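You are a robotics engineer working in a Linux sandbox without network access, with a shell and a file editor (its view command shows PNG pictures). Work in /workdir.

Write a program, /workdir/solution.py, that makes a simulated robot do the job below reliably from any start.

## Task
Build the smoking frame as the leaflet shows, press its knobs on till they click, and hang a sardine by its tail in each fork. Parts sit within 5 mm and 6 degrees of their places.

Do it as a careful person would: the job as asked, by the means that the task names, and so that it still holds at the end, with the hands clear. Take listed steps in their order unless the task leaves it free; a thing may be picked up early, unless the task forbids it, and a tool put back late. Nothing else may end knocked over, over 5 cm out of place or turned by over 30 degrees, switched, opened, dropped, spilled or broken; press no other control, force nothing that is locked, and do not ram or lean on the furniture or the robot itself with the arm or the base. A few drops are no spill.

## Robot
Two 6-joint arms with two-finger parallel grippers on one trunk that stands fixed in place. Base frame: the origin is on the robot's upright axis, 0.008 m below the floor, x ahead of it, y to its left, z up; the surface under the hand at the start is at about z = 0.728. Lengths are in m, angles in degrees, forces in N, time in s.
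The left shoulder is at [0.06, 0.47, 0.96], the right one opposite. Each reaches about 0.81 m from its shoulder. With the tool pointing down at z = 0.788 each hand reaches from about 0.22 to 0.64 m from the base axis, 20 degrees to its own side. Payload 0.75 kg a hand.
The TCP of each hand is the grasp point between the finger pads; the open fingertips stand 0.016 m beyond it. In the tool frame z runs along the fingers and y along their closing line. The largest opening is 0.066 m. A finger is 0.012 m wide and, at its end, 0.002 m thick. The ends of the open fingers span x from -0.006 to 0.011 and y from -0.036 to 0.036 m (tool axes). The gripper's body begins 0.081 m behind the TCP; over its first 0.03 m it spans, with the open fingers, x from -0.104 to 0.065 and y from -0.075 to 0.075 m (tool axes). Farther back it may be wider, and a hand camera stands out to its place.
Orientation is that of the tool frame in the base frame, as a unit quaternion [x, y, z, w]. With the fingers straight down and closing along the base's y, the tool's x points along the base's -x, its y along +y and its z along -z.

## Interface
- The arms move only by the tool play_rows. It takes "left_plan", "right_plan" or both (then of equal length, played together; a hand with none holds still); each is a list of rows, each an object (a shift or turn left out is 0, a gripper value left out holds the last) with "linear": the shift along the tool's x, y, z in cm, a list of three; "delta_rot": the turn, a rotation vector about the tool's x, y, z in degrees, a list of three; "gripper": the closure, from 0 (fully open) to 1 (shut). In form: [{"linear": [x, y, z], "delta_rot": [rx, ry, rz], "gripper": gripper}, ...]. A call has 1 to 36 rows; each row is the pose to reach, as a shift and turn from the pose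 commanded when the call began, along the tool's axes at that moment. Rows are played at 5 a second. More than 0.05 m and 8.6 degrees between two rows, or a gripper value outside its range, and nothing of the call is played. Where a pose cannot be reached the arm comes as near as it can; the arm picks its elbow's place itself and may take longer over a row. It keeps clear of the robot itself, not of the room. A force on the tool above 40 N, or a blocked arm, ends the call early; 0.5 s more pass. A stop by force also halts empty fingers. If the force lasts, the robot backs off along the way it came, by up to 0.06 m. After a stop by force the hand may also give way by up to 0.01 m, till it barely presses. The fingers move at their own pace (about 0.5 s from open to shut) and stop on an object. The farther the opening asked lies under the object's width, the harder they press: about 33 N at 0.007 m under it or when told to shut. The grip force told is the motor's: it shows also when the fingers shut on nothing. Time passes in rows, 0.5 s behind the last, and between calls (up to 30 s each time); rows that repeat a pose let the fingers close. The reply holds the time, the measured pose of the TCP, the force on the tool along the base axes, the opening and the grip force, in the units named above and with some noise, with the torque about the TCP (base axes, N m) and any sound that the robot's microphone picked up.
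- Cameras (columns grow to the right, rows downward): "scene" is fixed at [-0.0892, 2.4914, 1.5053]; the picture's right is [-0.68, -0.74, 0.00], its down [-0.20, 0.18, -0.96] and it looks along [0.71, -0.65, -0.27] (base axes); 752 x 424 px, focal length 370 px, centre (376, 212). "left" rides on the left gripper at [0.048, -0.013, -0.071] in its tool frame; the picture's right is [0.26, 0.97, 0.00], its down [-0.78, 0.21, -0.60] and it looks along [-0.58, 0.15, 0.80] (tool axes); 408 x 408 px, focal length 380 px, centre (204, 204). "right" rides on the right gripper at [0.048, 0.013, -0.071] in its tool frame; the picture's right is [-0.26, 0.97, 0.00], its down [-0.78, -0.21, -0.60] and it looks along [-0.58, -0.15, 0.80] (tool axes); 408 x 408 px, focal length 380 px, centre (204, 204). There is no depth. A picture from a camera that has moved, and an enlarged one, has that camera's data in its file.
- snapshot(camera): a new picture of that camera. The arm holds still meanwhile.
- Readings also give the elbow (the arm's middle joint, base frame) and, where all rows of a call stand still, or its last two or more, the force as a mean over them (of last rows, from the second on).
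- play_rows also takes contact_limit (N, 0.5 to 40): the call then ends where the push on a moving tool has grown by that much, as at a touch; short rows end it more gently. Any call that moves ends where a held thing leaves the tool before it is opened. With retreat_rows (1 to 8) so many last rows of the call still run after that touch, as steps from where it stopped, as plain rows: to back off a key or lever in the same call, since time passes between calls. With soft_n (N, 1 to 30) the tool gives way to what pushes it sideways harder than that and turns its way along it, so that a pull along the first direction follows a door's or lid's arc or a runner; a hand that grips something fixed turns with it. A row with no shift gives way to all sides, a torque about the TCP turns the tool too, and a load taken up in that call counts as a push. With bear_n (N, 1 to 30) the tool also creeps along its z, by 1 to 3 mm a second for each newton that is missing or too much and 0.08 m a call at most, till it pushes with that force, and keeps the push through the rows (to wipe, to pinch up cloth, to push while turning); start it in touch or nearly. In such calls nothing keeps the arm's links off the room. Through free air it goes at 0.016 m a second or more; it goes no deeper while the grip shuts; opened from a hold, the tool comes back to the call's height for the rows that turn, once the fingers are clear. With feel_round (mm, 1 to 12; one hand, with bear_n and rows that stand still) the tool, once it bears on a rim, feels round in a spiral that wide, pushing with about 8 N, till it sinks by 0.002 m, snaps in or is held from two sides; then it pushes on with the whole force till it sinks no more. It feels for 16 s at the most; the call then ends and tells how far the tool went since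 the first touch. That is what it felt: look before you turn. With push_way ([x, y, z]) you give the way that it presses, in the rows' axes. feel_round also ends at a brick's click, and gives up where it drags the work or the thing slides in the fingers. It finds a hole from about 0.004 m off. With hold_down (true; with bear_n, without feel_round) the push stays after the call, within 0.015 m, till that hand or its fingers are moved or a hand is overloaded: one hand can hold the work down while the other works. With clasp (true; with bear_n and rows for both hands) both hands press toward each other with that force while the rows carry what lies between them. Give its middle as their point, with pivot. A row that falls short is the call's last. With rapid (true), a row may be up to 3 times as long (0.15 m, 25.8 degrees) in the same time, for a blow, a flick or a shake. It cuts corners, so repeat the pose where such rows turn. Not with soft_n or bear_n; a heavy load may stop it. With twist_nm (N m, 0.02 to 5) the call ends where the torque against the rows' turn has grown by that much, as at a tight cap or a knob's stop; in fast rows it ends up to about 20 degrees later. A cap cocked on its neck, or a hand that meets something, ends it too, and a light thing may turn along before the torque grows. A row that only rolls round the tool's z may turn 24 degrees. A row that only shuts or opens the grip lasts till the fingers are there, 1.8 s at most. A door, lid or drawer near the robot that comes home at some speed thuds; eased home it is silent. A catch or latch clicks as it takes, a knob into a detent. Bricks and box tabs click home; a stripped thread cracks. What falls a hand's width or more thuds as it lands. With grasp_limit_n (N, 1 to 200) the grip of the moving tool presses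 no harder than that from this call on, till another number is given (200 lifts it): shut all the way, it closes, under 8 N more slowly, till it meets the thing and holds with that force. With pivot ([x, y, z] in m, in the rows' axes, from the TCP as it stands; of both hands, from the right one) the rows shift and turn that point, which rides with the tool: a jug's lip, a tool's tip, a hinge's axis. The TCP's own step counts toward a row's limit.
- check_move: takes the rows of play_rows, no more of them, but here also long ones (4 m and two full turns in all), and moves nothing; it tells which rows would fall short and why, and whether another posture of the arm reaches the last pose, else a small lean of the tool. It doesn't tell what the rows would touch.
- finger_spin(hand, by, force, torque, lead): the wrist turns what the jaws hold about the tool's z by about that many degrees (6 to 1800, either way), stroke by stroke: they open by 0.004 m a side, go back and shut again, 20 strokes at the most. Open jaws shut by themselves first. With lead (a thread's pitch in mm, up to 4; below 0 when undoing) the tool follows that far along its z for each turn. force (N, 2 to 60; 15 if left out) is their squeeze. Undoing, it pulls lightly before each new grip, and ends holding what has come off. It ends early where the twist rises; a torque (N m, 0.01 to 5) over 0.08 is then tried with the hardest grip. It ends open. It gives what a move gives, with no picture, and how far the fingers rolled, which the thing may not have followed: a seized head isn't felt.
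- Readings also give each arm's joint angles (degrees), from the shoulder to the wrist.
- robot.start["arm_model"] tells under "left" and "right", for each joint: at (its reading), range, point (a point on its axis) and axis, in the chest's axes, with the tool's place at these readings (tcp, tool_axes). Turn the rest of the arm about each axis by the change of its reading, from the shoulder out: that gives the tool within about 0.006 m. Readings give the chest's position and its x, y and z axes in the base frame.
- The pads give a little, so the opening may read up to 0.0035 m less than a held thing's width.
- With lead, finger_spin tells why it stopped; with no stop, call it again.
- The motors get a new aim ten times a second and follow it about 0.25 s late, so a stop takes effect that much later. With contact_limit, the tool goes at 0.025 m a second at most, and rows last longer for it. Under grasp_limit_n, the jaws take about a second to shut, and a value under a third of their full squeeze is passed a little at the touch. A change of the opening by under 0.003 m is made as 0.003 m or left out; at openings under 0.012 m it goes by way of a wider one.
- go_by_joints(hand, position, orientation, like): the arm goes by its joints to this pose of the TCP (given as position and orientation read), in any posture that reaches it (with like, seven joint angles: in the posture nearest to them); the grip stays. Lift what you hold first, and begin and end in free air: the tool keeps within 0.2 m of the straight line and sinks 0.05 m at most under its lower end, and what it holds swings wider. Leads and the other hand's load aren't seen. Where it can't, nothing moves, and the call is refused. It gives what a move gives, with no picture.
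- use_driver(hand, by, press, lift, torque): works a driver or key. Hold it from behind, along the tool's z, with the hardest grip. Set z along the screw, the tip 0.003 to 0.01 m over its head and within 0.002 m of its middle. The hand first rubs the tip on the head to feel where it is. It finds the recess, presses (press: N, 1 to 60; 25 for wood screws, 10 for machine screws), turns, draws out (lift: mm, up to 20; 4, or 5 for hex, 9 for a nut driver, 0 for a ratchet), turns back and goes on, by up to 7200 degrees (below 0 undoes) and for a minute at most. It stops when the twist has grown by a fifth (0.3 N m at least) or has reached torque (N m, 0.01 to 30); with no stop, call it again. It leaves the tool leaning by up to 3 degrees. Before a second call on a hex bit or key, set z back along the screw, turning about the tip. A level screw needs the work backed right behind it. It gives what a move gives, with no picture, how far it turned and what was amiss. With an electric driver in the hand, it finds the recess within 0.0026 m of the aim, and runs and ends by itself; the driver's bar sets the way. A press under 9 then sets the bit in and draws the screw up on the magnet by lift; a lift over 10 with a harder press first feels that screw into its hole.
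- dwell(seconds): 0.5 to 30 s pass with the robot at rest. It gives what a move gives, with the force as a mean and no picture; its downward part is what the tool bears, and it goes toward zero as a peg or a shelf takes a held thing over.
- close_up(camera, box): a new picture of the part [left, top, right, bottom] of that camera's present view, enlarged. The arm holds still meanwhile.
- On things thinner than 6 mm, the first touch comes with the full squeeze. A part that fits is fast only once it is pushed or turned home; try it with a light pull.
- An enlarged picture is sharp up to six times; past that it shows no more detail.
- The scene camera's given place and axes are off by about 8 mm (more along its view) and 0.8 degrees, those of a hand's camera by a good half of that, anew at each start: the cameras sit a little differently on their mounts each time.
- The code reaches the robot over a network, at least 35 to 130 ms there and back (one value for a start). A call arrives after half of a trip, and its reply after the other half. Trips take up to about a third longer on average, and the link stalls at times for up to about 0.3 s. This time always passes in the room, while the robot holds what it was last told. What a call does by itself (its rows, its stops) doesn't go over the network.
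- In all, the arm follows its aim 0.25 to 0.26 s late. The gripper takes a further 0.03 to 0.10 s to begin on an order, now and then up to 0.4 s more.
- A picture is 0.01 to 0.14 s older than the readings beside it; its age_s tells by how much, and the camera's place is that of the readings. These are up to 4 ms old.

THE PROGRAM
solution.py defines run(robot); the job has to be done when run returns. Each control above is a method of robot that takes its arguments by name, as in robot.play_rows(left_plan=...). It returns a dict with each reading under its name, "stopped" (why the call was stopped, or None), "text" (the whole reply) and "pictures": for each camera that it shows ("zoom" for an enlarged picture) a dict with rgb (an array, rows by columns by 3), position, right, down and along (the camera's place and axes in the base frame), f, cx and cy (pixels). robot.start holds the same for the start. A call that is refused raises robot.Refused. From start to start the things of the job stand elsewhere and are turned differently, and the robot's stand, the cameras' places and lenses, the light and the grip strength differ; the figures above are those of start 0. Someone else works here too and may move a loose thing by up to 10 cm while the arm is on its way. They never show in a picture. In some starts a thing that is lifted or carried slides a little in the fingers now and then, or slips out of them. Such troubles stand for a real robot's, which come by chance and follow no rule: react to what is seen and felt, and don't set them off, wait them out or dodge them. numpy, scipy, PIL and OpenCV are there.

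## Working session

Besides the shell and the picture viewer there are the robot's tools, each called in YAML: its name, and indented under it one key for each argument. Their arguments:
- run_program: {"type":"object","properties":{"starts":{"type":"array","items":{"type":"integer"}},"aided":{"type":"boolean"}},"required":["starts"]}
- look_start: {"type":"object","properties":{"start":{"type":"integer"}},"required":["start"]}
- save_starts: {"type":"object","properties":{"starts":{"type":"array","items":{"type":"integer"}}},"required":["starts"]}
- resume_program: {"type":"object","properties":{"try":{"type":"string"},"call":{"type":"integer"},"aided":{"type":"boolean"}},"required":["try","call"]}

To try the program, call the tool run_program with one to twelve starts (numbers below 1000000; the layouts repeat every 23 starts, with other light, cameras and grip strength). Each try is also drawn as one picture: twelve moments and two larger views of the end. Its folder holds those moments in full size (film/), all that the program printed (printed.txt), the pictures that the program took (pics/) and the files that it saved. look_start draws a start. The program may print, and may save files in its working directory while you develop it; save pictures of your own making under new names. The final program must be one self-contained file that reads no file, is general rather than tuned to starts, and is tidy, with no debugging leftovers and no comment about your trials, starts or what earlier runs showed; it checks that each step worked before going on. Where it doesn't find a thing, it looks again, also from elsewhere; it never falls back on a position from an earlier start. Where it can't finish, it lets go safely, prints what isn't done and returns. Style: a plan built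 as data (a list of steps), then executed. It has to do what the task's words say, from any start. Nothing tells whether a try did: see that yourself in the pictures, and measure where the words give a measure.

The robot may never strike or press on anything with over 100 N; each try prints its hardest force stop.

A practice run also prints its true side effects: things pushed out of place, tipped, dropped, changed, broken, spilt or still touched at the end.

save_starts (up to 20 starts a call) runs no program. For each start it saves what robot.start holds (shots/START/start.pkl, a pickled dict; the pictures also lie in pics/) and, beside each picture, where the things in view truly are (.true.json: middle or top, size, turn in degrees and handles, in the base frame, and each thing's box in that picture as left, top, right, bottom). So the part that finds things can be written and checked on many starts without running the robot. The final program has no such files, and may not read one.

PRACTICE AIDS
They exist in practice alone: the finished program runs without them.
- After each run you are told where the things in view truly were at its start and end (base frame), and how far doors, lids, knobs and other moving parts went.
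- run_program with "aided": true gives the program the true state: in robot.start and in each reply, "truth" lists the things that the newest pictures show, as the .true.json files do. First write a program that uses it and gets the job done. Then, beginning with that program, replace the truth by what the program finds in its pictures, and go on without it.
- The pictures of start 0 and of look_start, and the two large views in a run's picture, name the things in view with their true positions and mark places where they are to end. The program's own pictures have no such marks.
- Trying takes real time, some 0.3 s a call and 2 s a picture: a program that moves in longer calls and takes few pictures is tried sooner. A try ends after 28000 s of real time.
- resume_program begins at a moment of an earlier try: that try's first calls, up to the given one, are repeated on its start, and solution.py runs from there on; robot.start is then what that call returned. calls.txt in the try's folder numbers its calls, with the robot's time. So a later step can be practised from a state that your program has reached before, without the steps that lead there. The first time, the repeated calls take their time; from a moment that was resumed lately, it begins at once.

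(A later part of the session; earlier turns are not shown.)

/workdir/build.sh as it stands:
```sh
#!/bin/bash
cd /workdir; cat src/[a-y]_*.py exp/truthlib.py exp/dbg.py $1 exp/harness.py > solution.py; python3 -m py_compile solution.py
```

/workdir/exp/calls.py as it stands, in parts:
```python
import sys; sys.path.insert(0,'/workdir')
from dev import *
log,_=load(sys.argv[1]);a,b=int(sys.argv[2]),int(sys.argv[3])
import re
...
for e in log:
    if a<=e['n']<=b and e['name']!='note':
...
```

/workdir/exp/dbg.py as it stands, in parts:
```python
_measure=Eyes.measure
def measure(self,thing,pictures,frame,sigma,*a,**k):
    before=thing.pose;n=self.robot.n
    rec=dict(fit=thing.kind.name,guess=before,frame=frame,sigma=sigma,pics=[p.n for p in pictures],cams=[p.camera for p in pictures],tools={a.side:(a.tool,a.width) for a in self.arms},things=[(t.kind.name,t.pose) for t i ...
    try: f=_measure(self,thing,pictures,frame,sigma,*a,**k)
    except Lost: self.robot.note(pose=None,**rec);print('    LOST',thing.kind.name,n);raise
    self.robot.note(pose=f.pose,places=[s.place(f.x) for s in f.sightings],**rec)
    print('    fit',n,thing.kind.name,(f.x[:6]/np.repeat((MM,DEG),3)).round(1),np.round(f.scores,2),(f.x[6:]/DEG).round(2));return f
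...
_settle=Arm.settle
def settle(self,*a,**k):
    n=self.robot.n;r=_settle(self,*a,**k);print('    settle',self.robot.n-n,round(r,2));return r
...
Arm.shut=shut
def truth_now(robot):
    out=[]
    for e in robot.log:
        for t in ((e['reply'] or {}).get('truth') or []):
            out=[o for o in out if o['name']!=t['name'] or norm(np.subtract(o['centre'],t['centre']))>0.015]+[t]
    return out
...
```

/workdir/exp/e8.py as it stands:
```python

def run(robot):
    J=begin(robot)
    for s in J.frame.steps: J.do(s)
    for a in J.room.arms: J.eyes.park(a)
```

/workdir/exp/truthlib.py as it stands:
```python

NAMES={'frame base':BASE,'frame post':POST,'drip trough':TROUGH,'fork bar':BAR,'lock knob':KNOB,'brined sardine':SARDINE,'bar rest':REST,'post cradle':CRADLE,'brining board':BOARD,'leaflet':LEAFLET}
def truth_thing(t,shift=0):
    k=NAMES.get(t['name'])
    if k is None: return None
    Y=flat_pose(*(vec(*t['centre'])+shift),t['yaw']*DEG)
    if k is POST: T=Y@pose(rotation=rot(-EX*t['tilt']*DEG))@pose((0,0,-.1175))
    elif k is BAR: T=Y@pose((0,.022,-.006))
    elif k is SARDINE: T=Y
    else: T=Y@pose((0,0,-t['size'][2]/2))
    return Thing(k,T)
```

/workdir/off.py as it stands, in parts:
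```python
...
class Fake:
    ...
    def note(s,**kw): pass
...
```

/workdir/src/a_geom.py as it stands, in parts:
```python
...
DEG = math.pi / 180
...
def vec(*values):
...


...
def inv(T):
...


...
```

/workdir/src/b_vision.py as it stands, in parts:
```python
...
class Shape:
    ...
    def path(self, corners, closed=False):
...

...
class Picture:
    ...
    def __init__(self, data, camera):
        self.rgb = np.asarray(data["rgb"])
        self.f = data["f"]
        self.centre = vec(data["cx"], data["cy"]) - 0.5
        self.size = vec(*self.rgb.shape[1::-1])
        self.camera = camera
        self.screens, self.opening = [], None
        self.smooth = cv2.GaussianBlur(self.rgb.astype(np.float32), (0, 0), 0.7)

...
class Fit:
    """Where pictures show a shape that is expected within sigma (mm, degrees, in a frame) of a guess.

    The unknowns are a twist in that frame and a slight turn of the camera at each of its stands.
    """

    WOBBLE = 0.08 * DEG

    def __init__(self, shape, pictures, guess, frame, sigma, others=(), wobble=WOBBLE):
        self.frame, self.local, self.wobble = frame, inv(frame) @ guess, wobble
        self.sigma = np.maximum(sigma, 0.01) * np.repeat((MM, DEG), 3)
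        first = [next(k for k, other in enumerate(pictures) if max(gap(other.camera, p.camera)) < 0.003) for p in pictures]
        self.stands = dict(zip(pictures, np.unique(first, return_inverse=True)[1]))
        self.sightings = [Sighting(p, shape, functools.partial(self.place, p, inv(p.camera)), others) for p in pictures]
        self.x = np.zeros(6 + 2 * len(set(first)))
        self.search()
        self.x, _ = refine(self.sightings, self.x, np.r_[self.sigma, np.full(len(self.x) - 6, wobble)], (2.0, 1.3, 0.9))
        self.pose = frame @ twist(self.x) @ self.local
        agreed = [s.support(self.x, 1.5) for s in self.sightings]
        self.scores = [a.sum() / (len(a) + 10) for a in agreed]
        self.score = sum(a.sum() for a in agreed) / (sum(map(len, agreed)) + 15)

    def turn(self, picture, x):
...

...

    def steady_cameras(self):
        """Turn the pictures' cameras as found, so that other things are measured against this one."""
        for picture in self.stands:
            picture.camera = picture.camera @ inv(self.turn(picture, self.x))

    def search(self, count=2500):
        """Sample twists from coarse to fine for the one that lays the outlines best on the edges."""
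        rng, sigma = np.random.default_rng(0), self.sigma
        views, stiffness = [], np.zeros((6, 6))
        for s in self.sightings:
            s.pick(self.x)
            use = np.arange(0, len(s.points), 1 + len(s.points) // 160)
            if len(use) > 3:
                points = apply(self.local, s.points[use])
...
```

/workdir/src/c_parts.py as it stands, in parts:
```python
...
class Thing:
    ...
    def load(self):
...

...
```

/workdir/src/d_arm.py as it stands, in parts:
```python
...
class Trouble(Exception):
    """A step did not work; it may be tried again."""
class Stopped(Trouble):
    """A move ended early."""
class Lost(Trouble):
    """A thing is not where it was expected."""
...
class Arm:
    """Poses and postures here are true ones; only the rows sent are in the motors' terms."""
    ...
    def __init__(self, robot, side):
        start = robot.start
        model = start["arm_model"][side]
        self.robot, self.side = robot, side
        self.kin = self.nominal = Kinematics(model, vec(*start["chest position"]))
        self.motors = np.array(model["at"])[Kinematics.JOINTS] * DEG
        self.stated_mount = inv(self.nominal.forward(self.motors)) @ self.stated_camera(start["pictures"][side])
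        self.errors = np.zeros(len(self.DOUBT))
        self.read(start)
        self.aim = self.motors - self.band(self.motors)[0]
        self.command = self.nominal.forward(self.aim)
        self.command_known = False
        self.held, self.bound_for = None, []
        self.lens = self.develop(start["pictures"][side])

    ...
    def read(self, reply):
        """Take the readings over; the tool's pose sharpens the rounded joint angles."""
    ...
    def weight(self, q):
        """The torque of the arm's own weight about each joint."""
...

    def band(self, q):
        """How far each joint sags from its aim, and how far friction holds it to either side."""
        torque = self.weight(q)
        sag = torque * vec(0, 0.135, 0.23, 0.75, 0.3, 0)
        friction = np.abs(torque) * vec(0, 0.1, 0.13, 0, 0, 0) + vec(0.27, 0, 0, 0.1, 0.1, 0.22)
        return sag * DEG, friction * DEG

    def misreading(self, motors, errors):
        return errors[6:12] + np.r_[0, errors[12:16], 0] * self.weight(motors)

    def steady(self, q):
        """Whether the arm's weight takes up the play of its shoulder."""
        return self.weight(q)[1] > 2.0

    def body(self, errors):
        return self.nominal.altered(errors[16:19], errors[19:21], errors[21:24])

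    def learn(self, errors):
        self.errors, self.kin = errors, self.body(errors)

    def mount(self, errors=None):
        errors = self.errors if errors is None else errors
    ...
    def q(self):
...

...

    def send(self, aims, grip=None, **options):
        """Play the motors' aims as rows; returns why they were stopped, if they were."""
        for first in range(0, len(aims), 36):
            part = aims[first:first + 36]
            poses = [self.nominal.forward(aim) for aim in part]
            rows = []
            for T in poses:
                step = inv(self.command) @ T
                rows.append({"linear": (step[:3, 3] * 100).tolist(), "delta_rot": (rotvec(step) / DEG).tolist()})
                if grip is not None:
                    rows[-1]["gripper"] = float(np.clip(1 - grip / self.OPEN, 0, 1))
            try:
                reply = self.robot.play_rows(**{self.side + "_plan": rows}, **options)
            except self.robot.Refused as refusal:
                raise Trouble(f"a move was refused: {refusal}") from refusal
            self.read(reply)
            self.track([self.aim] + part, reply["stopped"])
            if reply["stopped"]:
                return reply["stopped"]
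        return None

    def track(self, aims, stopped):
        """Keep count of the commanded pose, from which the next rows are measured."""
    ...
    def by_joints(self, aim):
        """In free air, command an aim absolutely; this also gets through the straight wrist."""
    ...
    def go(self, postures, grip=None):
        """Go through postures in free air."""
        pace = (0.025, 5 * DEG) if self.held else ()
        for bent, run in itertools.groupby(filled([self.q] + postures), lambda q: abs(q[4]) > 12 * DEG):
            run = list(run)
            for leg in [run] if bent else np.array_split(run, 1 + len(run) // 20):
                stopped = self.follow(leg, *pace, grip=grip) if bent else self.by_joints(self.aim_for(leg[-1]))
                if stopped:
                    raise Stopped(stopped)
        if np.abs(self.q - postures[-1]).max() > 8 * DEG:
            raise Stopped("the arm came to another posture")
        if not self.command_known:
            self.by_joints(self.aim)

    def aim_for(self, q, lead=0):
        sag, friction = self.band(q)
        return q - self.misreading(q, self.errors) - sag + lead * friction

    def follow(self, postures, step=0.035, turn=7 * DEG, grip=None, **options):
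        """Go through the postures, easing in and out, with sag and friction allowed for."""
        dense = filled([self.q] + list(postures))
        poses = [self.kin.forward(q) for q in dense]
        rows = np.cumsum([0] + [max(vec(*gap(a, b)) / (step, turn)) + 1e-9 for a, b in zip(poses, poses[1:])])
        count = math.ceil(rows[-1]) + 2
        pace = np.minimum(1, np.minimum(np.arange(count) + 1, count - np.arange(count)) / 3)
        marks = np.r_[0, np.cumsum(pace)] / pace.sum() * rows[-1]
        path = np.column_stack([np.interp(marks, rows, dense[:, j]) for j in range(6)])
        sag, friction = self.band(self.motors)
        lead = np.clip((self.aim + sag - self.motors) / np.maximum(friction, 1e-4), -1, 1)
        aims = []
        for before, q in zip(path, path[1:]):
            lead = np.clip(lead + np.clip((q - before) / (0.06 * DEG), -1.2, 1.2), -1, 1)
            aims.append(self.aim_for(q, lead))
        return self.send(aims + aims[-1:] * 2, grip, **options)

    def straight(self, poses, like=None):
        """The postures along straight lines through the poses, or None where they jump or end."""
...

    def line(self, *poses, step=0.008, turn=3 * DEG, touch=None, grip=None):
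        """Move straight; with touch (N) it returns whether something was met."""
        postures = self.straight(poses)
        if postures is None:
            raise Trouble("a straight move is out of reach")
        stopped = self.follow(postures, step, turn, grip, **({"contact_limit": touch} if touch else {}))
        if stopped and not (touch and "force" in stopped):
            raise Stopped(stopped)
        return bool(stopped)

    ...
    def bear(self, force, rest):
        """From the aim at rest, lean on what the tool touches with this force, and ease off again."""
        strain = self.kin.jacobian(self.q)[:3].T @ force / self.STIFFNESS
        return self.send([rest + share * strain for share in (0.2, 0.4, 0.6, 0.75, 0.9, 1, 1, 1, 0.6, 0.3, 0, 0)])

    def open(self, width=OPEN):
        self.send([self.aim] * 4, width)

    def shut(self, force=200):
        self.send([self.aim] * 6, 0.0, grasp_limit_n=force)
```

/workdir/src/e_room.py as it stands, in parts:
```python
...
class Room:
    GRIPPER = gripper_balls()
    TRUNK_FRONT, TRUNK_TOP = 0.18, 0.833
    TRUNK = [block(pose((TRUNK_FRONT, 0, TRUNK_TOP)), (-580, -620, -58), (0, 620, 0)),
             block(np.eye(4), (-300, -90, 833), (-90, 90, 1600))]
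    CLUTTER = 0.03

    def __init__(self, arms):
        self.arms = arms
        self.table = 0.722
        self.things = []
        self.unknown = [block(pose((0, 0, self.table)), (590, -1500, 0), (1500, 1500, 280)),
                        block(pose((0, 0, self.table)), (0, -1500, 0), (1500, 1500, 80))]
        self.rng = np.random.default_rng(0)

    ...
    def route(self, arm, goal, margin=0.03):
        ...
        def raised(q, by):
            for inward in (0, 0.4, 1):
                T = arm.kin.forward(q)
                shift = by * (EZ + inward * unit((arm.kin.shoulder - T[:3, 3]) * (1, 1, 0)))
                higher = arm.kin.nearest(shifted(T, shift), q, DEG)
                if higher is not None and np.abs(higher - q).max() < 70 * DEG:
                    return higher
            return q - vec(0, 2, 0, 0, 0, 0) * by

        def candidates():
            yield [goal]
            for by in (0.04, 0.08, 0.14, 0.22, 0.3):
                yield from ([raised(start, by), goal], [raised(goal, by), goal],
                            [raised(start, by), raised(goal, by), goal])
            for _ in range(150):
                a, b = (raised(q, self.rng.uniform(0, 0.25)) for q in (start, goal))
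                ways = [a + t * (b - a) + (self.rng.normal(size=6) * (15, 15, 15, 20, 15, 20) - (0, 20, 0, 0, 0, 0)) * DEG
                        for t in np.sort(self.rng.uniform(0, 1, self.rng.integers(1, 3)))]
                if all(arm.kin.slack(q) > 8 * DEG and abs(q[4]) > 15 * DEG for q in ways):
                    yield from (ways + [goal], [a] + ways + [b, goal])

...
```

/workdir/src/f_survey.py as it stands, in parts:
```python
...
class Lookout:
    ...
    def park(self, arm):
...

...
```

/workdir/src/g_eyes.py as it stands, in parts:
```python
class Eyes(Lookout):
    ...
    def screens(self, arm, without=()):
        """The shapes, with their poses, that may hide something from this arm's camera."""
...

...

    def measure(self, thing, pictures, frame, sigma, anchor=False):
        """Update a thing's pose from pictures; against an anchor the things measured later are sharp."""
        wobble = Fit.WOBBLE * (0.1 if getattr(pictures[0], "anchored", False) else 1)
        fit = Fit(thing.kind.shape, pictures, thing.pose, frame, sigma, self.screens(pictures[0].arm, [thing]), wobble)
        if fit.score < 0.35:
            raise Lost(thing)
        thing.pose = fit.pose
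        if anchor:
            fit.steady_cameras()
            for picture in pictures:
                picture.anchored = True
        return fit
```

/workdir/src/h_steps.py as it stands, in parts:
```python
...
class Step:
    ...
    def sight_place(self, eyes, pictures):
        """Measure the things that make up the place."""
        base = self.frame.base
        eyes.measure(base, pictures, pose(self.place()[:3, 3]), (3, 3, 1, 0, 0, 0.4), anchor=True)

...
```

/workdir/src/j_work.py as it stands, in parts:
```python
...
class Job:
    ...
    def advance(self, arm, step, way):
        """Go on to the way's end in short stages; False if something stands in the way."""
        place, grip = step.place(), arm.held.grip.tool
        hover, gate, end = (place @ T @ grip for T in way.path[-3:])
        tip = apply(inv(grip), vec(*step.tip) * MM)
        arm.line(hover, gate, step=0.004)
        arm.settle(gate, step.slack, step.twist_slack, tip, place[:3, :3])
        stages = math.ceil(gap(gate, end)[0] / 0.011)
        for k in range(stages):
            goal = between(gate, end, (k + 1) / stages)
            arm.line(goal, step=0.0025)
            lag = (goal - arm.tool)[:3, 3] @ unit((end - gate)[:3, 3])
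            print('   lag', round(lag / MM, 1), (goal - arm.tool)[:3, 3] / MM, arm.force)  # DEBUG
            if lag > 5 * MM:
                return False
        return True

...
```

```bash
cd /workdir && python3 - <<'EOF'
def sub(f,a,b,n=1):
    s=open(f).read(); assert a in s,(f,a); open(f,'w').write(s.replace(a,b,n))
def cut(f,a,b,new):
    s=open(f).read(); i=s.index(a); j=s.index(b,i); open(f,'w').write(s[:i]+new+s[j:])
open('ed.py','w').write('''def sub(f,a,b,n=1):
    import glob; f=glob.glob('/workdir/src/'+f+'_*.py')[0] if len(f)==1 else f
    s=open(f).read(); assert a in s,(f,a); open(f,'w').write(s.replace(a,b,n))
def cut(f,a,b,new):
    import glob; f=glob.glob('/workdir/src/'+f+'_*.py')[0] if len(f)==1 else f
    s=open(f).read(); i=s.index(a); j=s.index(b,i) if b else len(s); open(f,'w').write(s[:i]+new+s[j:])
''')
from ed import *
cut('d','    def band(self, q):','    def misreading','''    def band(self, q):
        """How far each joint's aim has to be from it to move it down and up, against weight and friction."""
        torque = self.weight(q)
        sag = torque * vec(0, 0.16, 0.17, 0.7, 0.38, 0)
        friction = np.abs(torque) * 0.07 + vec(0.29, 0.21, 0.22, 0.1, 0.08, 0.27)
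        return np.array([-sag - friction, -sag + friction]) * DEG + self.band_shift

    def feel_band(self, before, aims):
        """Shift the bands by how far the joints fell short of where these aims should have dragged them."""
        low, high = self.band(self.motors)
        expected = before
        for aim in aims:
            expected = np.clip(expected, aim - high, aim - low)
        short = np.clip(expected - self.motors, -0.6 * DEG, 0.6 * DEG)
        upward = aims[-1] - self.motors > (low + high) / 2
        shared = np.interp(np.abs(self.motors - before).max(), (2 * DEG, 15 * DEG), (0.3, 0.7))
        self.band_shift += short * np.where([~upward, upward], 0.7, shared)
        middle = self.band_shift.mean(0)
        self.band_shift = middle + np.clip(self.band_shift - middle, -0.2 * (high - low), 0.2 * (high - low))

''')
sub('d','''        self.aim = self.motors - self.band(self.motors)[0]
''','''        self.band_shift = np.zeros((2, 6))
        self.aim = self.motors + self.band(self.motors).mean(0)
''')
sub('d','''    def send(self, aims, grip=None, **options):
        """Play the motors' aims as rows; returns why they were stopped, if they were."""
''','''    def send(self, aims, grip=None, free=True, **options):
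        """Play the motors' aims as rows, in free air or not; returns why they were stopped, if they were."""
        before = self.motors
''')
sub('d','''            self.track([self.aim] + part, reply["stopped"])
            if reply["stopped"]:
                return reply["stopped"]
        return None
''','''            stopped = reply["stopped"] or ("out of reach" if "out of reach" in self.heard else None)
            self.track([self.aim] + part, stopped)
            if stopped:
                return stopped
        if free:
            self.feel_band(before, aims)
        return None
''')
cut('d','    def aim_for','    def follow','''    def aim_for(self, q, lead=0):
        """The aim that brings the arm to a posture, with each joint moving down (-1), up (1) or neither."""
        low, high = self.band(q)
        return q - self.misreading(q, self.errors) + low + (high - low) * (1 + lead) / 2

    def lead(self):
        low, high = self.band(self.q)
        return np.clip(2 * (self.aim - self.motors - low) / (high - low) - 1, -1, 1)

''')
sub('d','''        sag, friction = self.band(self.motors)
        lead = np.clip((self.aim + sag - self.motors) / np.maximum(friction, 1e-4), -1, 1)
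        aims = []
''','''        lead, aims = self.lead(), []
''')
cut('d','''            sag, friction = self.band(self.motors)
            way =''','            if stopped:','''            lead = np.where(np.abs(move) > 0.02 * DEG, np.sign(move), np.clip(self.lead(), -0.4, 0.4))
            stopped = self.send([self.aim_for(self.q + move, lead)] * 3)
''')
sub('d','''    def aim_for(self, q, lead=0):
        """The aim that brings the arm to a posture, with each joint moving down (-1), up (1) or neither."""
        low, high = self.band(q)
        return q - self.misreading(q, self.errors) + low + (high - low) * (1 + lead) / 2

    def lead(self):
        low, high = self.band(self.q)''','''    def aim_for(self, q, lead=0):
        """The aim that brings the arm to a posture, with each joint moving down (-1), up (1) or neither."""
        motors = q - self.misreading(q - self.misreading(q, self.errors), self.errors)
        low, high = self.band(motors)
        return motors + low + (high - low) * (1 + lead) / 2

    def lead(self):
        low, high = self.band(self.motors)''')
cut('d','    def line(','    def settle','''    def line(self, *poses, step=0.008, turn=3 * DEG, grip=None, free=True):
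        postures = self.straight(poses)
        if postures is None:
            raise Trouble("a straight move is out of reach")
        stopped = self.follow(postures, step, turn, grip, free=free)
        if stopped:
            raise Stopped(stopped)

''')
sub('d','0.3, 0, 0)])','0.3, 0, 0)], free=False)')
sub('d','self.send([self.aim] * 4, width)','self.send([self.aim] * 4, width, free=False)')
sub('d','0.0, grasp_limit_n=force)','0.0, free=False, grasp_limit_n=force)')
sub('j','arm.line(goal, step=0.0025)','arm.line(goal, step=0.0025, free=False)')
# routes: no leaning far back
sub('e','''                if higher is not None and np.abs(higher - q).max() < 70 * DEG:
                    return higher
            return q - vec(0, 2, 0, 0, 0, 0) * by''','''                if higher is not None and np.abs(higher - q).max() < 70 * DEG and higher[1] > self.BACKMOST:
                    return higher
            return np.r_[q[0], max(q[1] - 2 * by, self.BACKMOST), q[2:]]''')
sub('e','and abs(q[4]) > 15 * DEG for','and abs(q[4]) > 15 * DEG and q[1] > self.BACKMOST for')
sub('e','    CLUTTER = 0.03\n','    CLUTTER = 0.03          # a thing of this height may lie anywhere\n    BACKMOST = -45 * DEG    # how far a shoulder may lean back\n')
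sub('b','WOBBLE = 0.08 * DEG','WOBBLE = 0.11 * DEG')
cut('b','    def steady_cameras','    def search','''    def anchor(self, known):
        """Move the pictures' cameras so that the shape shows in its known pose; other things are then measured against it."""
        for picture in self.stands:
            picture.camera = known @ inv(self.pose) @ picture.camera @ inv(self.turn(picture, self.x))
            picture.wobble = 0.01 * DEG

''')
sub('b','''    WOBBLE = 0.11 * DEG

    def __init__(self, shape, pictures, guess, frame, sigma, others=(), wobble=WOBBLE):
        self.frame, self.local, self.wobble = frame, inv(frame) @ guess, wobble''','''    def __init__(self, shape, pictures, guess, frame, sigma, others=()):
        self.frame, self.local, self.wobble = frame, inv(frame) @ guess, pictures[0].wobble''')
sub('b','len(self.x) - 6, wobble)','len(self.x) - 6, self.wobble)')
sub('b','        self.camera = camera\n','        self.camera, self.wobble = camera, 0.11 * DEG\n')
cut('g','    def measure(',None,'''    def measure(self, thing, pictures, frame, sigma, anchor=False):
        """Update a thing's pose from pictures or, for an anchor, the cameras' poses from the thing."""
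        fit = Fit(thing.kind.shape, pictures, thing.pose, frame, sigma, self.screens(pictures[0].arm, [thing]))
        if fit.score < 0.4:
            raise Lost(thing)
        if anchor:
            fit.anchor(thing.pose)
        else:
            thing.pose = fit.pose
        return fit
''')
sub('h','(3, 3, 1, 0, 0, 0.4)','(2.5, 2.5, 2, 0, 0, 0.2)')
sub('exp/dbg.py','def truth_now','''_feel=Arm.feel_band
def feel_band(self,before,aims):
    self.robot.note(feel=self.side,before=before,aims=aims[-8:],motors=self.motors,band=self.band(self.motors),shift=self.band_shift.copy());_feel(self,before,aims)
Arm.feel_band=feel_band
def truth_now''')
EOF
./build.sh exp/e8.py
```

```text
(no output)
```

run_program:
  starts: [1]
  aided: true

```text
start 1: the program ran to its end; ended at 695 s after 328 calls; force stops 0; side effects: sf bar is still touched; sf knob0 is still touched; picture: runs/018_start1/film.png
truly, at the start (base frame, m): frame base middle [0.536, 0.065, 0.735], turned -90.0 degrees; frame post middle [0.341, 0.451, 0.734], turned -12.0 degrees; drip trough middle [0.414, 0.168, 0.728], turned -97.0 degrees; frame post middle [0.282, -0.312, 0.734], turned -176.0 degrees; drip trough middle [0.416, -0.042, 0.728], turned -96.0 degrees; fork bar middle [0.322, 0.063, 0.736], turned -92.0 degrees; brined sardine middle [0.497, 0.48, 0.735], turned -93.0 degrees; brined sardine middle [0.567, 0.448, 0.735], turned 90.0 degrees; brined sardine middle [0.624, 0.516, 0.735], turned 96.0 degrees; brined sardine middle [0.451, -0.337, 0.735], turned -85.0 degrees; brined sardine middle [0.517, -0.335, 0.735], turned -90.0 degrees; brined sardine middle [0.663, -0.338, 0.73], turned -11.0 degrees; lock knob middle [0.44, 0.291, 0.732], turned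 -58.0 degrees; lock knob middle [0.356, -0.186, 0.732], turned -174.0 degrees; post cradle middle [0.337, 0.439, 0.725], turned -102.0 degrees; post cradle middle [0.28, -0.299, 0.725], turned -86.0 degrees
truly, at the end (base frame, m): frame base middle [0.536, 0.065, 0.735], turned -90.0 degrees; frame post middle [0.567, 0.255, 0.842], turned 150.0 degrees; drip trough middle [0.527, 0.151, 0.736], turned -90.0 degrees; frame post middle [0.569, -0.125, 0.842], turned 31.0 degrees; drip trough middle [0.526, -0.022, 0.736], turned -89.0 degrees; fork bar middle [0.545, 0.065, 0.94], turned -90.0 degrees; brined sardine middle [0.497, 0.48, 0.735], turned -93.0 degrees; brined sardine middle [0.567, 0.448, 0.735], turned 90.0 degrees; brined sardine middle [0.624, 0.516, 0.735], turned 96.0 degrees; brined sardine middle [0.451, -0.337, 0.735], turned -85.0 degrees; brined sardine middle [0.517, -0.335, 0.735], turned -90.0 degrees; brined sardine middle [0.663, -0.338, 0.73], turned -11.0 degrees; lock knob middle [0.566, 0.255, 0.958], turned -11.0 degrees; leaflet middle [0.789, 0.243, 0.849], turned -94.0 degrees; bar rest middle [0.342, 0.063, 0.723], turned -92.0 degrees; brining board middle [0.567, 0.446, 0.721], turned -88.0 degrees
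Traceback (most recent call last):
  File "solution.py", line 1978, in run
    try: _run(L)
         ~~~~^^^
  File "solution.py", line 1950, in run
    for s in J.frame.steps: J.do(s)
                            ~~~~^^^
  File "solution.py", line 1889, in do
    step.finish(choice.arm)
    ~~~~~~~~~~~^^^^^^^^^^^^
  File "solution.py", line 1649, in finish
    raise Trouble("the knob did not click")
<run_path>.Trouble: the knob did not click
```

```bash
cd /workdir && grep -v "fit " runs/018_start1/out.txt | sed -n 5,48p | cut -c1-90| paste -sd' ' | sed 's/  */ /g'; sed -n '/fork bar at/,/Traceback/p' runs/018_start1/out.txt; python3 exp/calls.py 018 321 328
```

```text
the post at -190 mm along the frame ('left', np.float64(0.5), array([ 19., 34., 120., -13 settle 1 0.92 settle 0 0.94 shut 11.1 hover off 4.0 1.0 settle 6 0.55 lag -0.0 [-0.4257 -0.3804 0.0206] [-3.8 1. 1.6] lag 1.2 [-0.2298 -0.3905 -1.1764] [-2.9 1.6 0.4] lag 0.3 [-0.2982 -0.4446 -0.2831] [-2.7 1.6 0.9] end off [1.5143 0.465 ] sits [-0.1546 0.1148 0.1923] 0.22933290550767924 the post at +190 mm along the frame ('right', np.float64(0.8), array([ 36., 40., 105., settle 0 0.81 settle 0 0.34 shut 11.1 hover off 3.3 0.3 settle 7 3.4 lag 0.8 [-0.2303 -0.3431 -0.7757] [-3.2 -0.1 0.7] lag 0.5 [-0.4759 0.0011 -0.4559] [-2.8 -2.9 0.3] lag 0.7 [-0.2714 -0.1381 -0.7251] [-3.8 -1.7 1. ] end off [2.1224 0.6954] sits [0.1266 0.029 0.7248] 0.14558050613934564 the trough at -86 mm along the frame ('left', np.float64(0.9), array([ 35., 58., 55., - settle 0 0.67 settle 1 0.47 shut 53.2 hover off 0.8 0.4 settle 0 0.6 lag -0.4 [-0.623 -0.368 0.4429] [-7.3 5.7 1.3] end off [0.4147 0.1051] sits [0.0628 1.1358 0.5045] 0.38868589143807486 the trough at +86 mm along the frame ('right', np.float64(3.7), array([ 44., 61., 48., settle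 0 0.73 settle 1 0.73 shut 53.2 hover off 4.4 0.3 settle 2 0.97 lag 0.3 [-0.6026 0.8657 -0.3185] [-6.4 -6.3 1.1] end off [2.6154 0.3571] sits [0.6024 3.6255 4.5701] 9.606078707659684 the fork bar at +0 mm along the frame ('left', np.float64(4.9), array([ 28., 50., 40., settle 1 0.76 settle 0 0.76 shut 17.5
the fork bar at +0 mm along the frame ('left', np.float64(4.9), array([ 28.,  50.,  40.,  37.,  72., 112.])) call 263
    fit 268 fork bar [-1.  -0.4 -0.5  0.  -0.  -0.4] [0.74] [-0.01 -0.02]
    settle 1 0.76
    settle 0 0.76
    shut 17.5
    fit 280 post [-0.1 -0.2  0.4  0.1  0.2  0. ] [0.64 0.   0.88 0.  ] [ 0.03 -0.01  0.06 -0.03]
    fit 280 post [-0.2 -0.4  1.  -0.2 -0.1 -0. ] [0.   0.77 0.   0.76] [-0.02 -0.   -0.03 -0.01]
    fit 280 fork bar [-0.9 -2.  -2.2  0.6  0.3  1.1] [0.81 0.73 0.78 0.74] [ 0.01 -0.01 -0.02 -0.01]
  hover off 2.1 1.3
    settle 7 2.87
   lag -3.8 [ 1.8776 -0.9936  3.7918] [-4.3  2.2 -2.4]
   lag -8.2 [ 1.5923 -1.772   8.2099] [-4.   2.3 -1.7]
   lag -0.8 [ 1.0437 -0.577   0.7826] [ 9.1 -4.7 -2.9]
    fit 293 post [ 0.  -0.2  0.5  0.6  0.3  0. ] [0.75 0.  ] [ 0.03 -0.03]
    fit 293 post [-0.1  0.2 -1.4  0.3 -0.3  0. ] [0.   0.68] [ 0. -0.]
    fit 293 fork bar [-0.  -0.1  1.2 -0.4  0.3 -0.5] [0.75 0.77] [-0. -0.]
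  end off [1.0527 0.9325]
    fit 300 post [-0.1 -0.2  0.3  0.   0.1  0. ] [0.84 0.   0.65 0.  ] [ 0.03 -0.04 -0.    0.02]
    fit 300 post [-0.1 -0.2  1.1 -0.2  0.4  0. ] [0.   0.6  0.   0.77] [-0.01 -0.01 -0.01 -0.  ]
    fit 300 fork bar [ 0.6 -0.  -1.4  0.3 -1.8  0. ] [0.76 0.73 0.77 0.69] [-0.01 -0.01  0.   -0.01]
  sits [-0.0099 -0.2685  0.0465] 1.02806680755055
the knob at -190 mm along the frame ('left', np.float64(0.6), array([22., 29., 65.,  2., 71., -8.])) call 300
    fit 304 knob [-0.7 -0.9 -0.4 -0.  -0.  -0.1] [0.75] [ 0. -0.]
    settle 3 0.65
    settle 0 0.41
    shut 26.5
    fit 319 post [-0.  -1.   0.5  0.1  0.1  0. ] [0.44 0.82] [0.   0.06 0.02 0.02]
    fit 319 knob [ 1.   1.2  0.2 -0.   0.2  0. ] [0.73 0.56] [ 0. -0. -0.  0.]
  hover off 2.8 0.6
    settle 1 0.55
   lag -0.6 [-0.917  -0.3917  0.596 ] [1.1 0.2 1.7]
   lag 1.1 [-0.8764 -0.3431 -1.0965] [ 3.7 -0.8  1.5]
    fit 324 post [-0.8 -0.4  0.2 -0.  -0.1 -0. ] [0.79] [0.03 0.02]
    fit 324 knob [ 0.5 -0.5 -0.4  0.3  0.1 -0.1] [0.62] [-0.  0.]
  end off [1.3958 0.401 ]
Traceback (most recent call last):
321 play l 3 678.4 [0.5684, 0.2528, 0.9948] [22.2, 28.7, 62.9, 2.8, 72.0, -9.9] [2.6, -1.9, -0.1] 0.0265  
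322 play l 7 680.4 [0.5694, 0.2533, 0.9874] [22.2, 29.0, 63.8, 2.5, 70.8, -8.8] [1.1, 0.2, 1.7] 0.0265  
323 play l 7 682.3 [0.5694, 0.2532, 0.9831] [22.2, 29.1, 64.5, 2.5, 70.1, -8.8] [3.7, -0.8, 1.5] 0.0265  
324 close_up right
325 play l 12 686.2 [0.5656, 0.2538, 0.9757] [22.3, 29.1, 65.7, 2.4, 69.9, -8.7] [-4.4, 1.7, -1.9] 0.0265  
326 play l 12 689.2 [0.5662, 0.2532, 0.9745] [22.4, 29.3, 65.6, 2.2, 69.7, -8.4] [-5.9, 2.0, -5.0] 0.0265  ['heard: snap']
327 play l 12 692.1 [0.5661, 0.2524, 0.974] [22.5, 29.4, 65.5, 2.4, 69.7, -8.4] [-0.4, -0.1, -2.3] 0.0265  
328 play l 12 695.1 [0.5638, 0.2546, 0.9605] [22.4, 30.4, 66.1, 2.1, 70.0, -8.3] [-2.1, 0.3, -4.7] 0.023  
```

View /workdir/runs/018_start1/film.png

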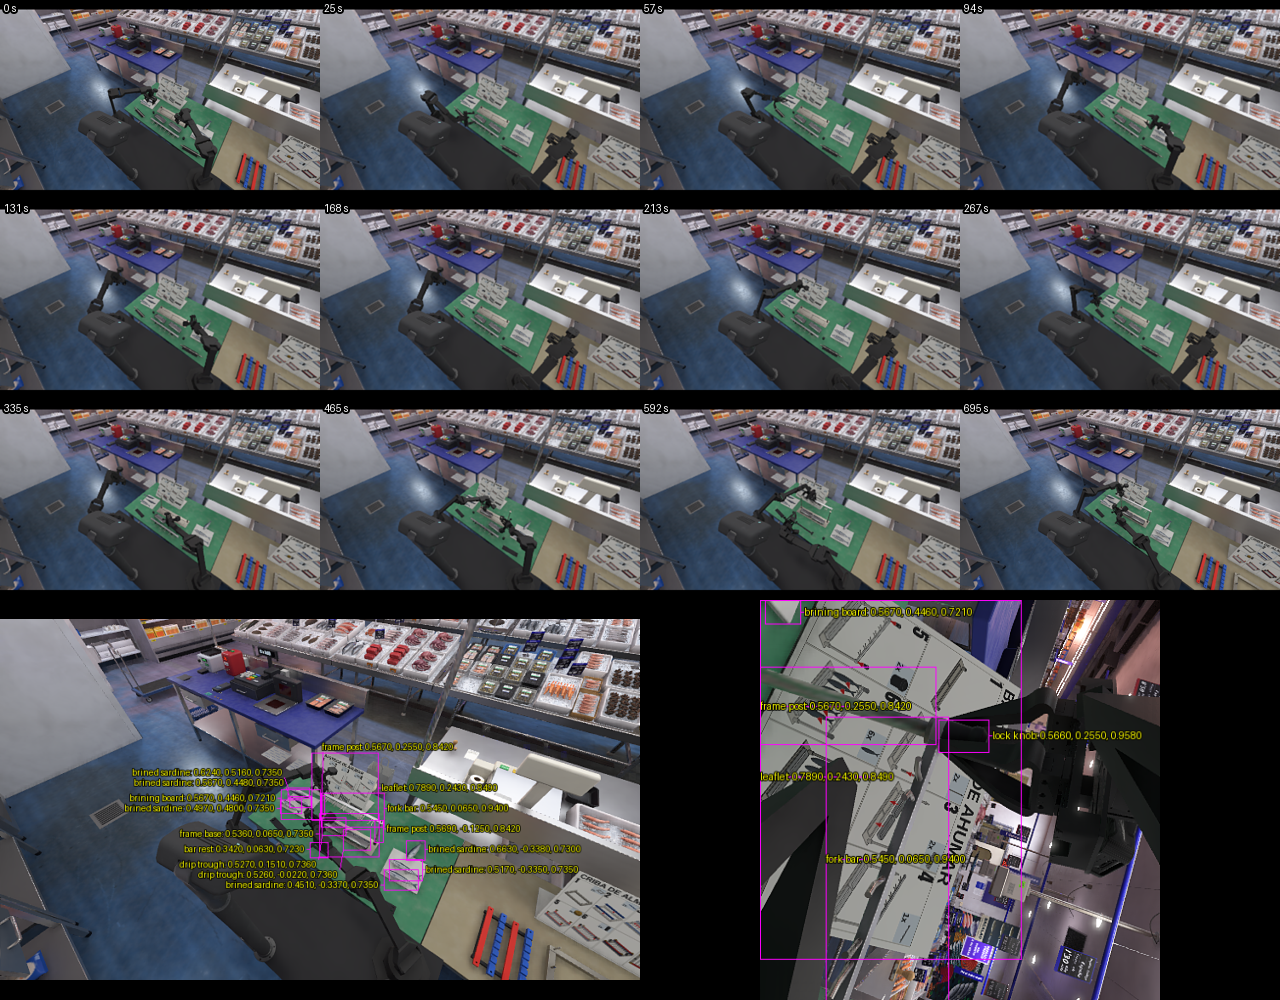

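```bash
cd /workdir && cat > exp/t36.py <<'EOF'
import sys; sys.path.insert(0,'/workdir')
from off import *
np.set_printoptions(precision=2,floatmode='fixed',sign=' ')
log,_=load(sys.argv[1])
for e in log:
    k=e['kw']
    if e['name']=='note' and 'feel' in k and int(sys.argv[2])<=e['n']<=int(sys.argv[3]) and k['feel'][0]==sys.argv[4]:
        print(e['n'],' | '.join(f"{(k['motors']-k['before'])[j]/DEG:6.2f} {(k['aims'][-1]-k['motors'])[j]/DEG:5.2f} [{k['band'][0][j]/DEG:5.2f} {k['band'][1][j]/DEG:5.2f}]" for j in range(6)))
EOF
python3 exp/t36.py 018 268 290 l; echo; python3 exp/t36.py 018 170 196 r
```

```text
269   2.69  0.48 [-0.41  0.24] |   6.45 -0.49 [-1.99 -0.40] |  -3.56 -1.04 [-0.67  0.28] |   5.66 -0.52 [-0.10  0.25] |  -1.53 -0.17 [ 0.23  0.54] |  -4.28  0.57 [-0.66  0.22]
270   0.02  0.17 [-0.31  0.41] |   0.01 -0.94 [-2.03 -0.46] |  -0.09 -0.53 [-0.93  0.12] |   0.39  0.58 [-0.45 -0.09] |   0.01  0.08 [-0.00  0.31] |  -0.71 -0.33 [-0.33  0.57]
271   1.65  0.40 [-0.32  0.39] |   3.22 -0.49 [-2.08 -0.49] |  -3.00 -0.79 [-0.87  0.14] |   1.59 -0.23 [-0.15  0.21] |  -1.14 -0.09 [-0.01  0.31] |   0.69  0.57 [-0.33  0.57]
273  -4.57 -0.24 [-0.31  0.40] | -13.68 -2.16 [-1.92 -0.43] |   7.48  0.14 [-0.88  0.14] | -14.78  0.23 [-0.36  0.01] |   3.72  0.08 [-0.08  0.23] |  11.62  0.54 [-0.32  0.57]
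274 -10.96  0.35 [-0.26  0.45] |  24.49 -0.41 [-2.76 -0.85] | -84.50 -1.92 [-1.19  0.01] | -37.10  0.46 [ 0.15  0.54] |  45.02  0.06 [-0.32 -0.01] |  52.69 -0.31 [-0.35  0.55]
281   0.15  0.34 [-0.33  0.38] |   0.90 -2.84 [-2.46 -0.55] |   0.89 -0.03 [-1.61 -0.41] |  -0.12  0.78 [ 0.09  0.48] |  -0.32 -0.47 [-0.04  0.27] |   0.01 -0.27 [-0.32  0.57]
282  -0.00  0.14 [-0.34  0.35] |  -0.19 -1.92 [-2.73 -0.66] |  -1.50 -0.36 [-1.50 -0.14] |   0.19  0.58 [ 0.23  0.64] |   0.50 -0.66 [-0.26  0.05] |   0.99 -0.02 [-0.29  0.59]
283  -0.01  0.15 [-0.34  0.35] |   0.22 -2.14 [-2.60 -0.61] |   2.31 -0.65 [-1.27  0.22] |   0.22  0.26 [ 0.22  0.60] |  -1.10 -0.03 [-0.50 -0.19] |  -1.18 -0.12 [-0.60  0.29]
284   0.03  0.11 [-0.34  0.36] |  -0.42 -2.90 [-2.75 -0.67] |  -1.11 -0.65 [-1.60 -0.05] |  -0.40  0.31 [ 0.09  0.49] |   0.20 -0.25 [-0.27  0.04] |   0.59  0.08 [-0.36  0.54]
285  -0.01  0.13 [-0.35  0.33] |   0.13 -2.34 [-2.85 -0.72] |   0.63  0.21 [-1.31  0.26] |  -0.11  0.43 [ 0.20  0.60] |  -0.06 -0.18 [-0.37 -0.06] |  -0.30 -0.58 [-0.59  0.31]
286  -0.01  0.13 [-0.35  0.34] |  -0.13 -2.95 [-2.94 -0.76] |  -0.52  0.28 [-1.32  0.22] |   0.02  0.88 [ 0.25  0.66] |   0.70 -0.88 [-0.34 -0.03] |  -0.10 -0.22 [-0.58  0.31]
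287  -0.01  0.14 [-0.35  0.35] |   0.14 -2.43 [-2.95 -0.76] |   1.22 -0.18 [-1.07  0.49] |   0.56  0.45 [ 0.36  0.78] |  -1.02 -0.30 [-0.63 -0.32] |  -0.10 -0.12 [-0.51  0.34]
288   0.01  0.12 [-0.34  0.35] |  -0.54 -3.00 [-3.04 -0.80] |  -0.42  0.10 [-1.26  0.07] |  -0.66  0.60 [ 0.20  0.61] |  -0.11 -0.19 [-0.47 -0.16] |   0.21 -0.33 [-0.44  0.37]

176   0.21  0.24 [-0.17  0.41] |   1.47 -0.70 [-2.11 -0.72] |  -0.31 -1.02 [-1.13 -0.23] |   0.18 -0.11 [-0.03  0.22] |  -1.23 -0.68 [-0.52 -0.20] |   0.49  0.19 [-0.21  0.33]
177   0.02  0.15 [-0.21  0.32] |   0.00 -1.13 [-2.10 -0.71] |  -0.02 -0.78 [-1.06 -0.20] |   0.99 -0.14 [-0.09  0.19] |  -0.29 -0.23 [-0.63 -0.24] |  -0.80 -0.06 [-0.26  0.23]
178  -0.00  0.15 [-0.21  0.31] |   0.00 -1.13 [-2.10 -0.71] |   0.01 -0.79 [-1.04 -0.19] |  -0.19 -0.52 [-0.28  0.04] |   0.80 -0.52 [-0.50 -0.09] |  -0.29  0.30 [-0.12  0.29]
179   0.00  0.14 [-0.21  0.31] |  -0.05 -1.08 [-2.10 -0.71] |   0.02 -0.81 [-1.05 -0.19] |  -0.30 -0.01 [-0.40 -0.07] |  -0.28 -0.92 [-0.72 -0.30] |   0.61  0.33 [-0.03  0.49]
180   0.01  0.14 [-0.21  0.31] |   0.04 -1.14 [-2.09 -0.68] |  -0.02 -0.78 [-1.06 -0.20] |  -0.09  0.39 [-0.26  0.08] |  -0.53 -0.47 [-0.82 -0.40] |   0.00 -0.28 [-0.08  0.38]
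181  -0.01  0.15 [-0.22  0.30] |   0.01 -1.15 [-2.10 -0.71] |   0.00 -0.78 [-1.05 -0.19] |   0.11  0.48 [-0.10  0.24] |   0.11  0.01 [-0.65 -0.22] |  -0.00 -0.45 [-0.22  0.32]
182   0.00  0.15 [-0.21  0.31] |   0.00 -1.15 [-2.11 -0.71] |   0.00 -0.78 [-1.05 -0.19] |   0.00  0.54 [ 0.01  0.36] |   0.00  0.12 [-0.53 -0.10] |   0.00 -0.57 [-0.38  0.25]
183  -0.02  0.17 [-0.21  0.31] |  -0.03 -1.12 [-2.10 -0.71] |   0.04 -0.83 [-1.05 -0.19] |   0.20  0.43 [ 0.11  0.45] |   0.82 -0.59 [-0.42  0.01] |  -0.30 -0.40 [-0.51  0.20]
191   0.93  0.38 [-0.21  0.32] |  -8.62 -1.55 [-1.92 -0.62] |  14.58 -0.17 [-0.96 -0.16] |   0.69  0.08 [ 0.10  0.44] |  -6.41 -0.64 [-0.72 -0.29] |   0.81  0.11 [-0.43  0.23]
```

```bash
cd /workdir && cat > exp/e9.py <<'EOF'

def run(robot):
    L=Lookout(robot);a=L.arms[1];L.park(L.arms[0])
    Arm.feel_band=lambda *x:None
    q0=vec(30,20,70,10,55,0)*DEG
    a.by_joints(q0);a.by_joints(q0)
    def show(tag,aim): print(tag,((aim-q0)/DEG).round(2),((a.motors-q0)/DEG).round(2))
    seq=np.r_[np.arange(1,16),np.arange(14,-16,-1),np.arange(-14,1)]*0.1*DEG
    out={}
    for name,v in(('all',np.ones(6)),('j5',np.eye(6)[4])):
        for mode in('rows','joints'):
            a.by_joints(q0);r=[]
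            for s in seq:
                a.send([q0+v*s]*3) if mode=='rows' else a.by_joints(q0+v*s)
                r.append((a.motors-q0)/DEG)
            for j in np.flatnonzero(v): print(name,mode,j+1,' '.join(f'{x[j]*10:.0f}' for x in r))
    print('aim',' '.join(f'{x/DEG*10:.0f}' for x in seq))
    rng=np.random.default_rng(0)
    for mode in('plain','ramp','dither','joints'):
        a.by_joints(q0);r=[]
        for k in range(16):
            t=q0+rng.uniform(-.7,.7,6)*DEG
            if mode=='plain': a.send([t]*3)
            if mode=='joints': a.by_joints(t-1.5*DEG);a.by_joints(t)
            if mode=='ramp': a.send([t-x*DEG for x in(2,2,1.6,1.2,.9,.6,.3,0,0,0)])
            if mode=='dither': a.send([t+x*DEG for x in(1,1,-.8,-.8,.6,.6,-.45,-.45,.3,.3,-.2,-.2,.1,.1,0,0,0)])
            r.append((a.motors-t)/DEG)
        print(mode,np.mean(r,0).round(2),np.std(r,0).round(2),(np.std(np.diff(r,axis=0),0)/1.41).round(2))
EOF
./build.sh exp/e9.py
```

```text
(no output)
```

run_program:
  starts: [1]
  aided: true

```text
start 1: the program ran to its end; ended at 262 s after 269 calls; force stops 0; side effects: none; picture: runs/019_start1/film.png
truly, at the start (base frame, m): frame base middle [0.536, 0.065, 0.735], turned -90.0 degrees; frame post middle [0.341, 0.451, 0.734], turned -12.0 degrees; drip trough middle [0.414, 0.168, 0.728], turned -97.0 degrees; frame post middle [0.282, -0.312, 0.734], turned -176.0 degrees; drip trough middle [0.416, -0.042, 0.728], turned -96.0 degrees; fork bar middle [0.322, 0.063, 0.736], turned -92.0 degrees; brined sardine middle [0.497, 0.48, 0.735], turned -93.0 degrees; brined sardine middle [0.567, 0.448, 0.735], turned 90.0 degrees; brined sardine middle [0.624, 0.516, 0.735], turned 96.0 degrees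; brined sardine middle [0.451, -0.337, 0.735], turned -85.0 degrees; brined sardine middle [0.517, -0.335, 0.735], turned -90.0 degrees; brined sardine middle [0.663, -0.338, 0.73], turned -11.0 degrees; lock knob middle [0.44, 0.291, 0.732], turned -58.0 degrees; lock knob middle [0.356, -0.186, 0.732], turned -174.0 degrees; post cradle middle [0.337, 0.439, 0.725], turned -102.0 degrees; post cradle middle [0.28, -0.299, 0.725], turned -86.0 degrees
truly, at the end (base frame, m): frame base middle [0.536, 0.065, 0.735], turned -90.0 degrees; frame post middle [0.341, 0.451, 0.734], turned -12.0 degrees; drip trough middle [0.414, 0.168, 0.728], turned -97.0 degrees; frame post middle [0.282, -0.312, 0.734], turned -176.0 degrees; drip trough middle [0.416, -0.042, 0.728], turned -96.0 degrees; fork bar middle [0.322, 0.063, 0.736], turned -92.0 degrees; brined sardine middle [0.497, 0.48, 0.735], turned -93.0 degrees; brined sardine middle [0.567, 0.448, 0.735], turned 90.0 degrees; brined sardine middle [0.624, 0.516, 0.735], turned 96.0 degrees; brined sardine middle [0.451, -0.337, 0.735], turned -85.0 degrees; brined sardine middle [0.517, -0.335, 0.735], turned -90.0 degrees; brined sardine middle [0.663, -0.338, 0.73], turned -11.0 degrees; lock knob middle [0.44, 0.291, 0.732], turned -58.0 degrees; lock knob middle [0.356, -0.186, 0.732], turned -174.0 degrees; brining board middle [0.517, -0.333, 0.721], turned -88.0 degrees; bar rest middle [0.342, 0.063, 0.723], turned -92.0 degrees
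er than a row can; nothing moved

The above exception was the direct cause of the following exception:

Traceback (most recent call last):
  File "solution.py", line 2001, in run
    try: _run(L)
         ~~~~^^^
  File "solution.py", line 1971, in run
    if mode=='ramp': a.send([t-x*DEG for x in(2,2,1.6,1.2,.9,.6,.3,0,0,0)])
                     ~~~~~~^^^^^^^^^^^^^^^^^^^^^^^^^^^^^^^^^^^^^^^^^^^^^^^^
  File "solution.py", line 938, in send
    raise Trouble(f"a move was refused: {refusal}") from refusal
<run_path>.Trouble: a move was refused: row 1 steps farther than a row can; nothing moved
```

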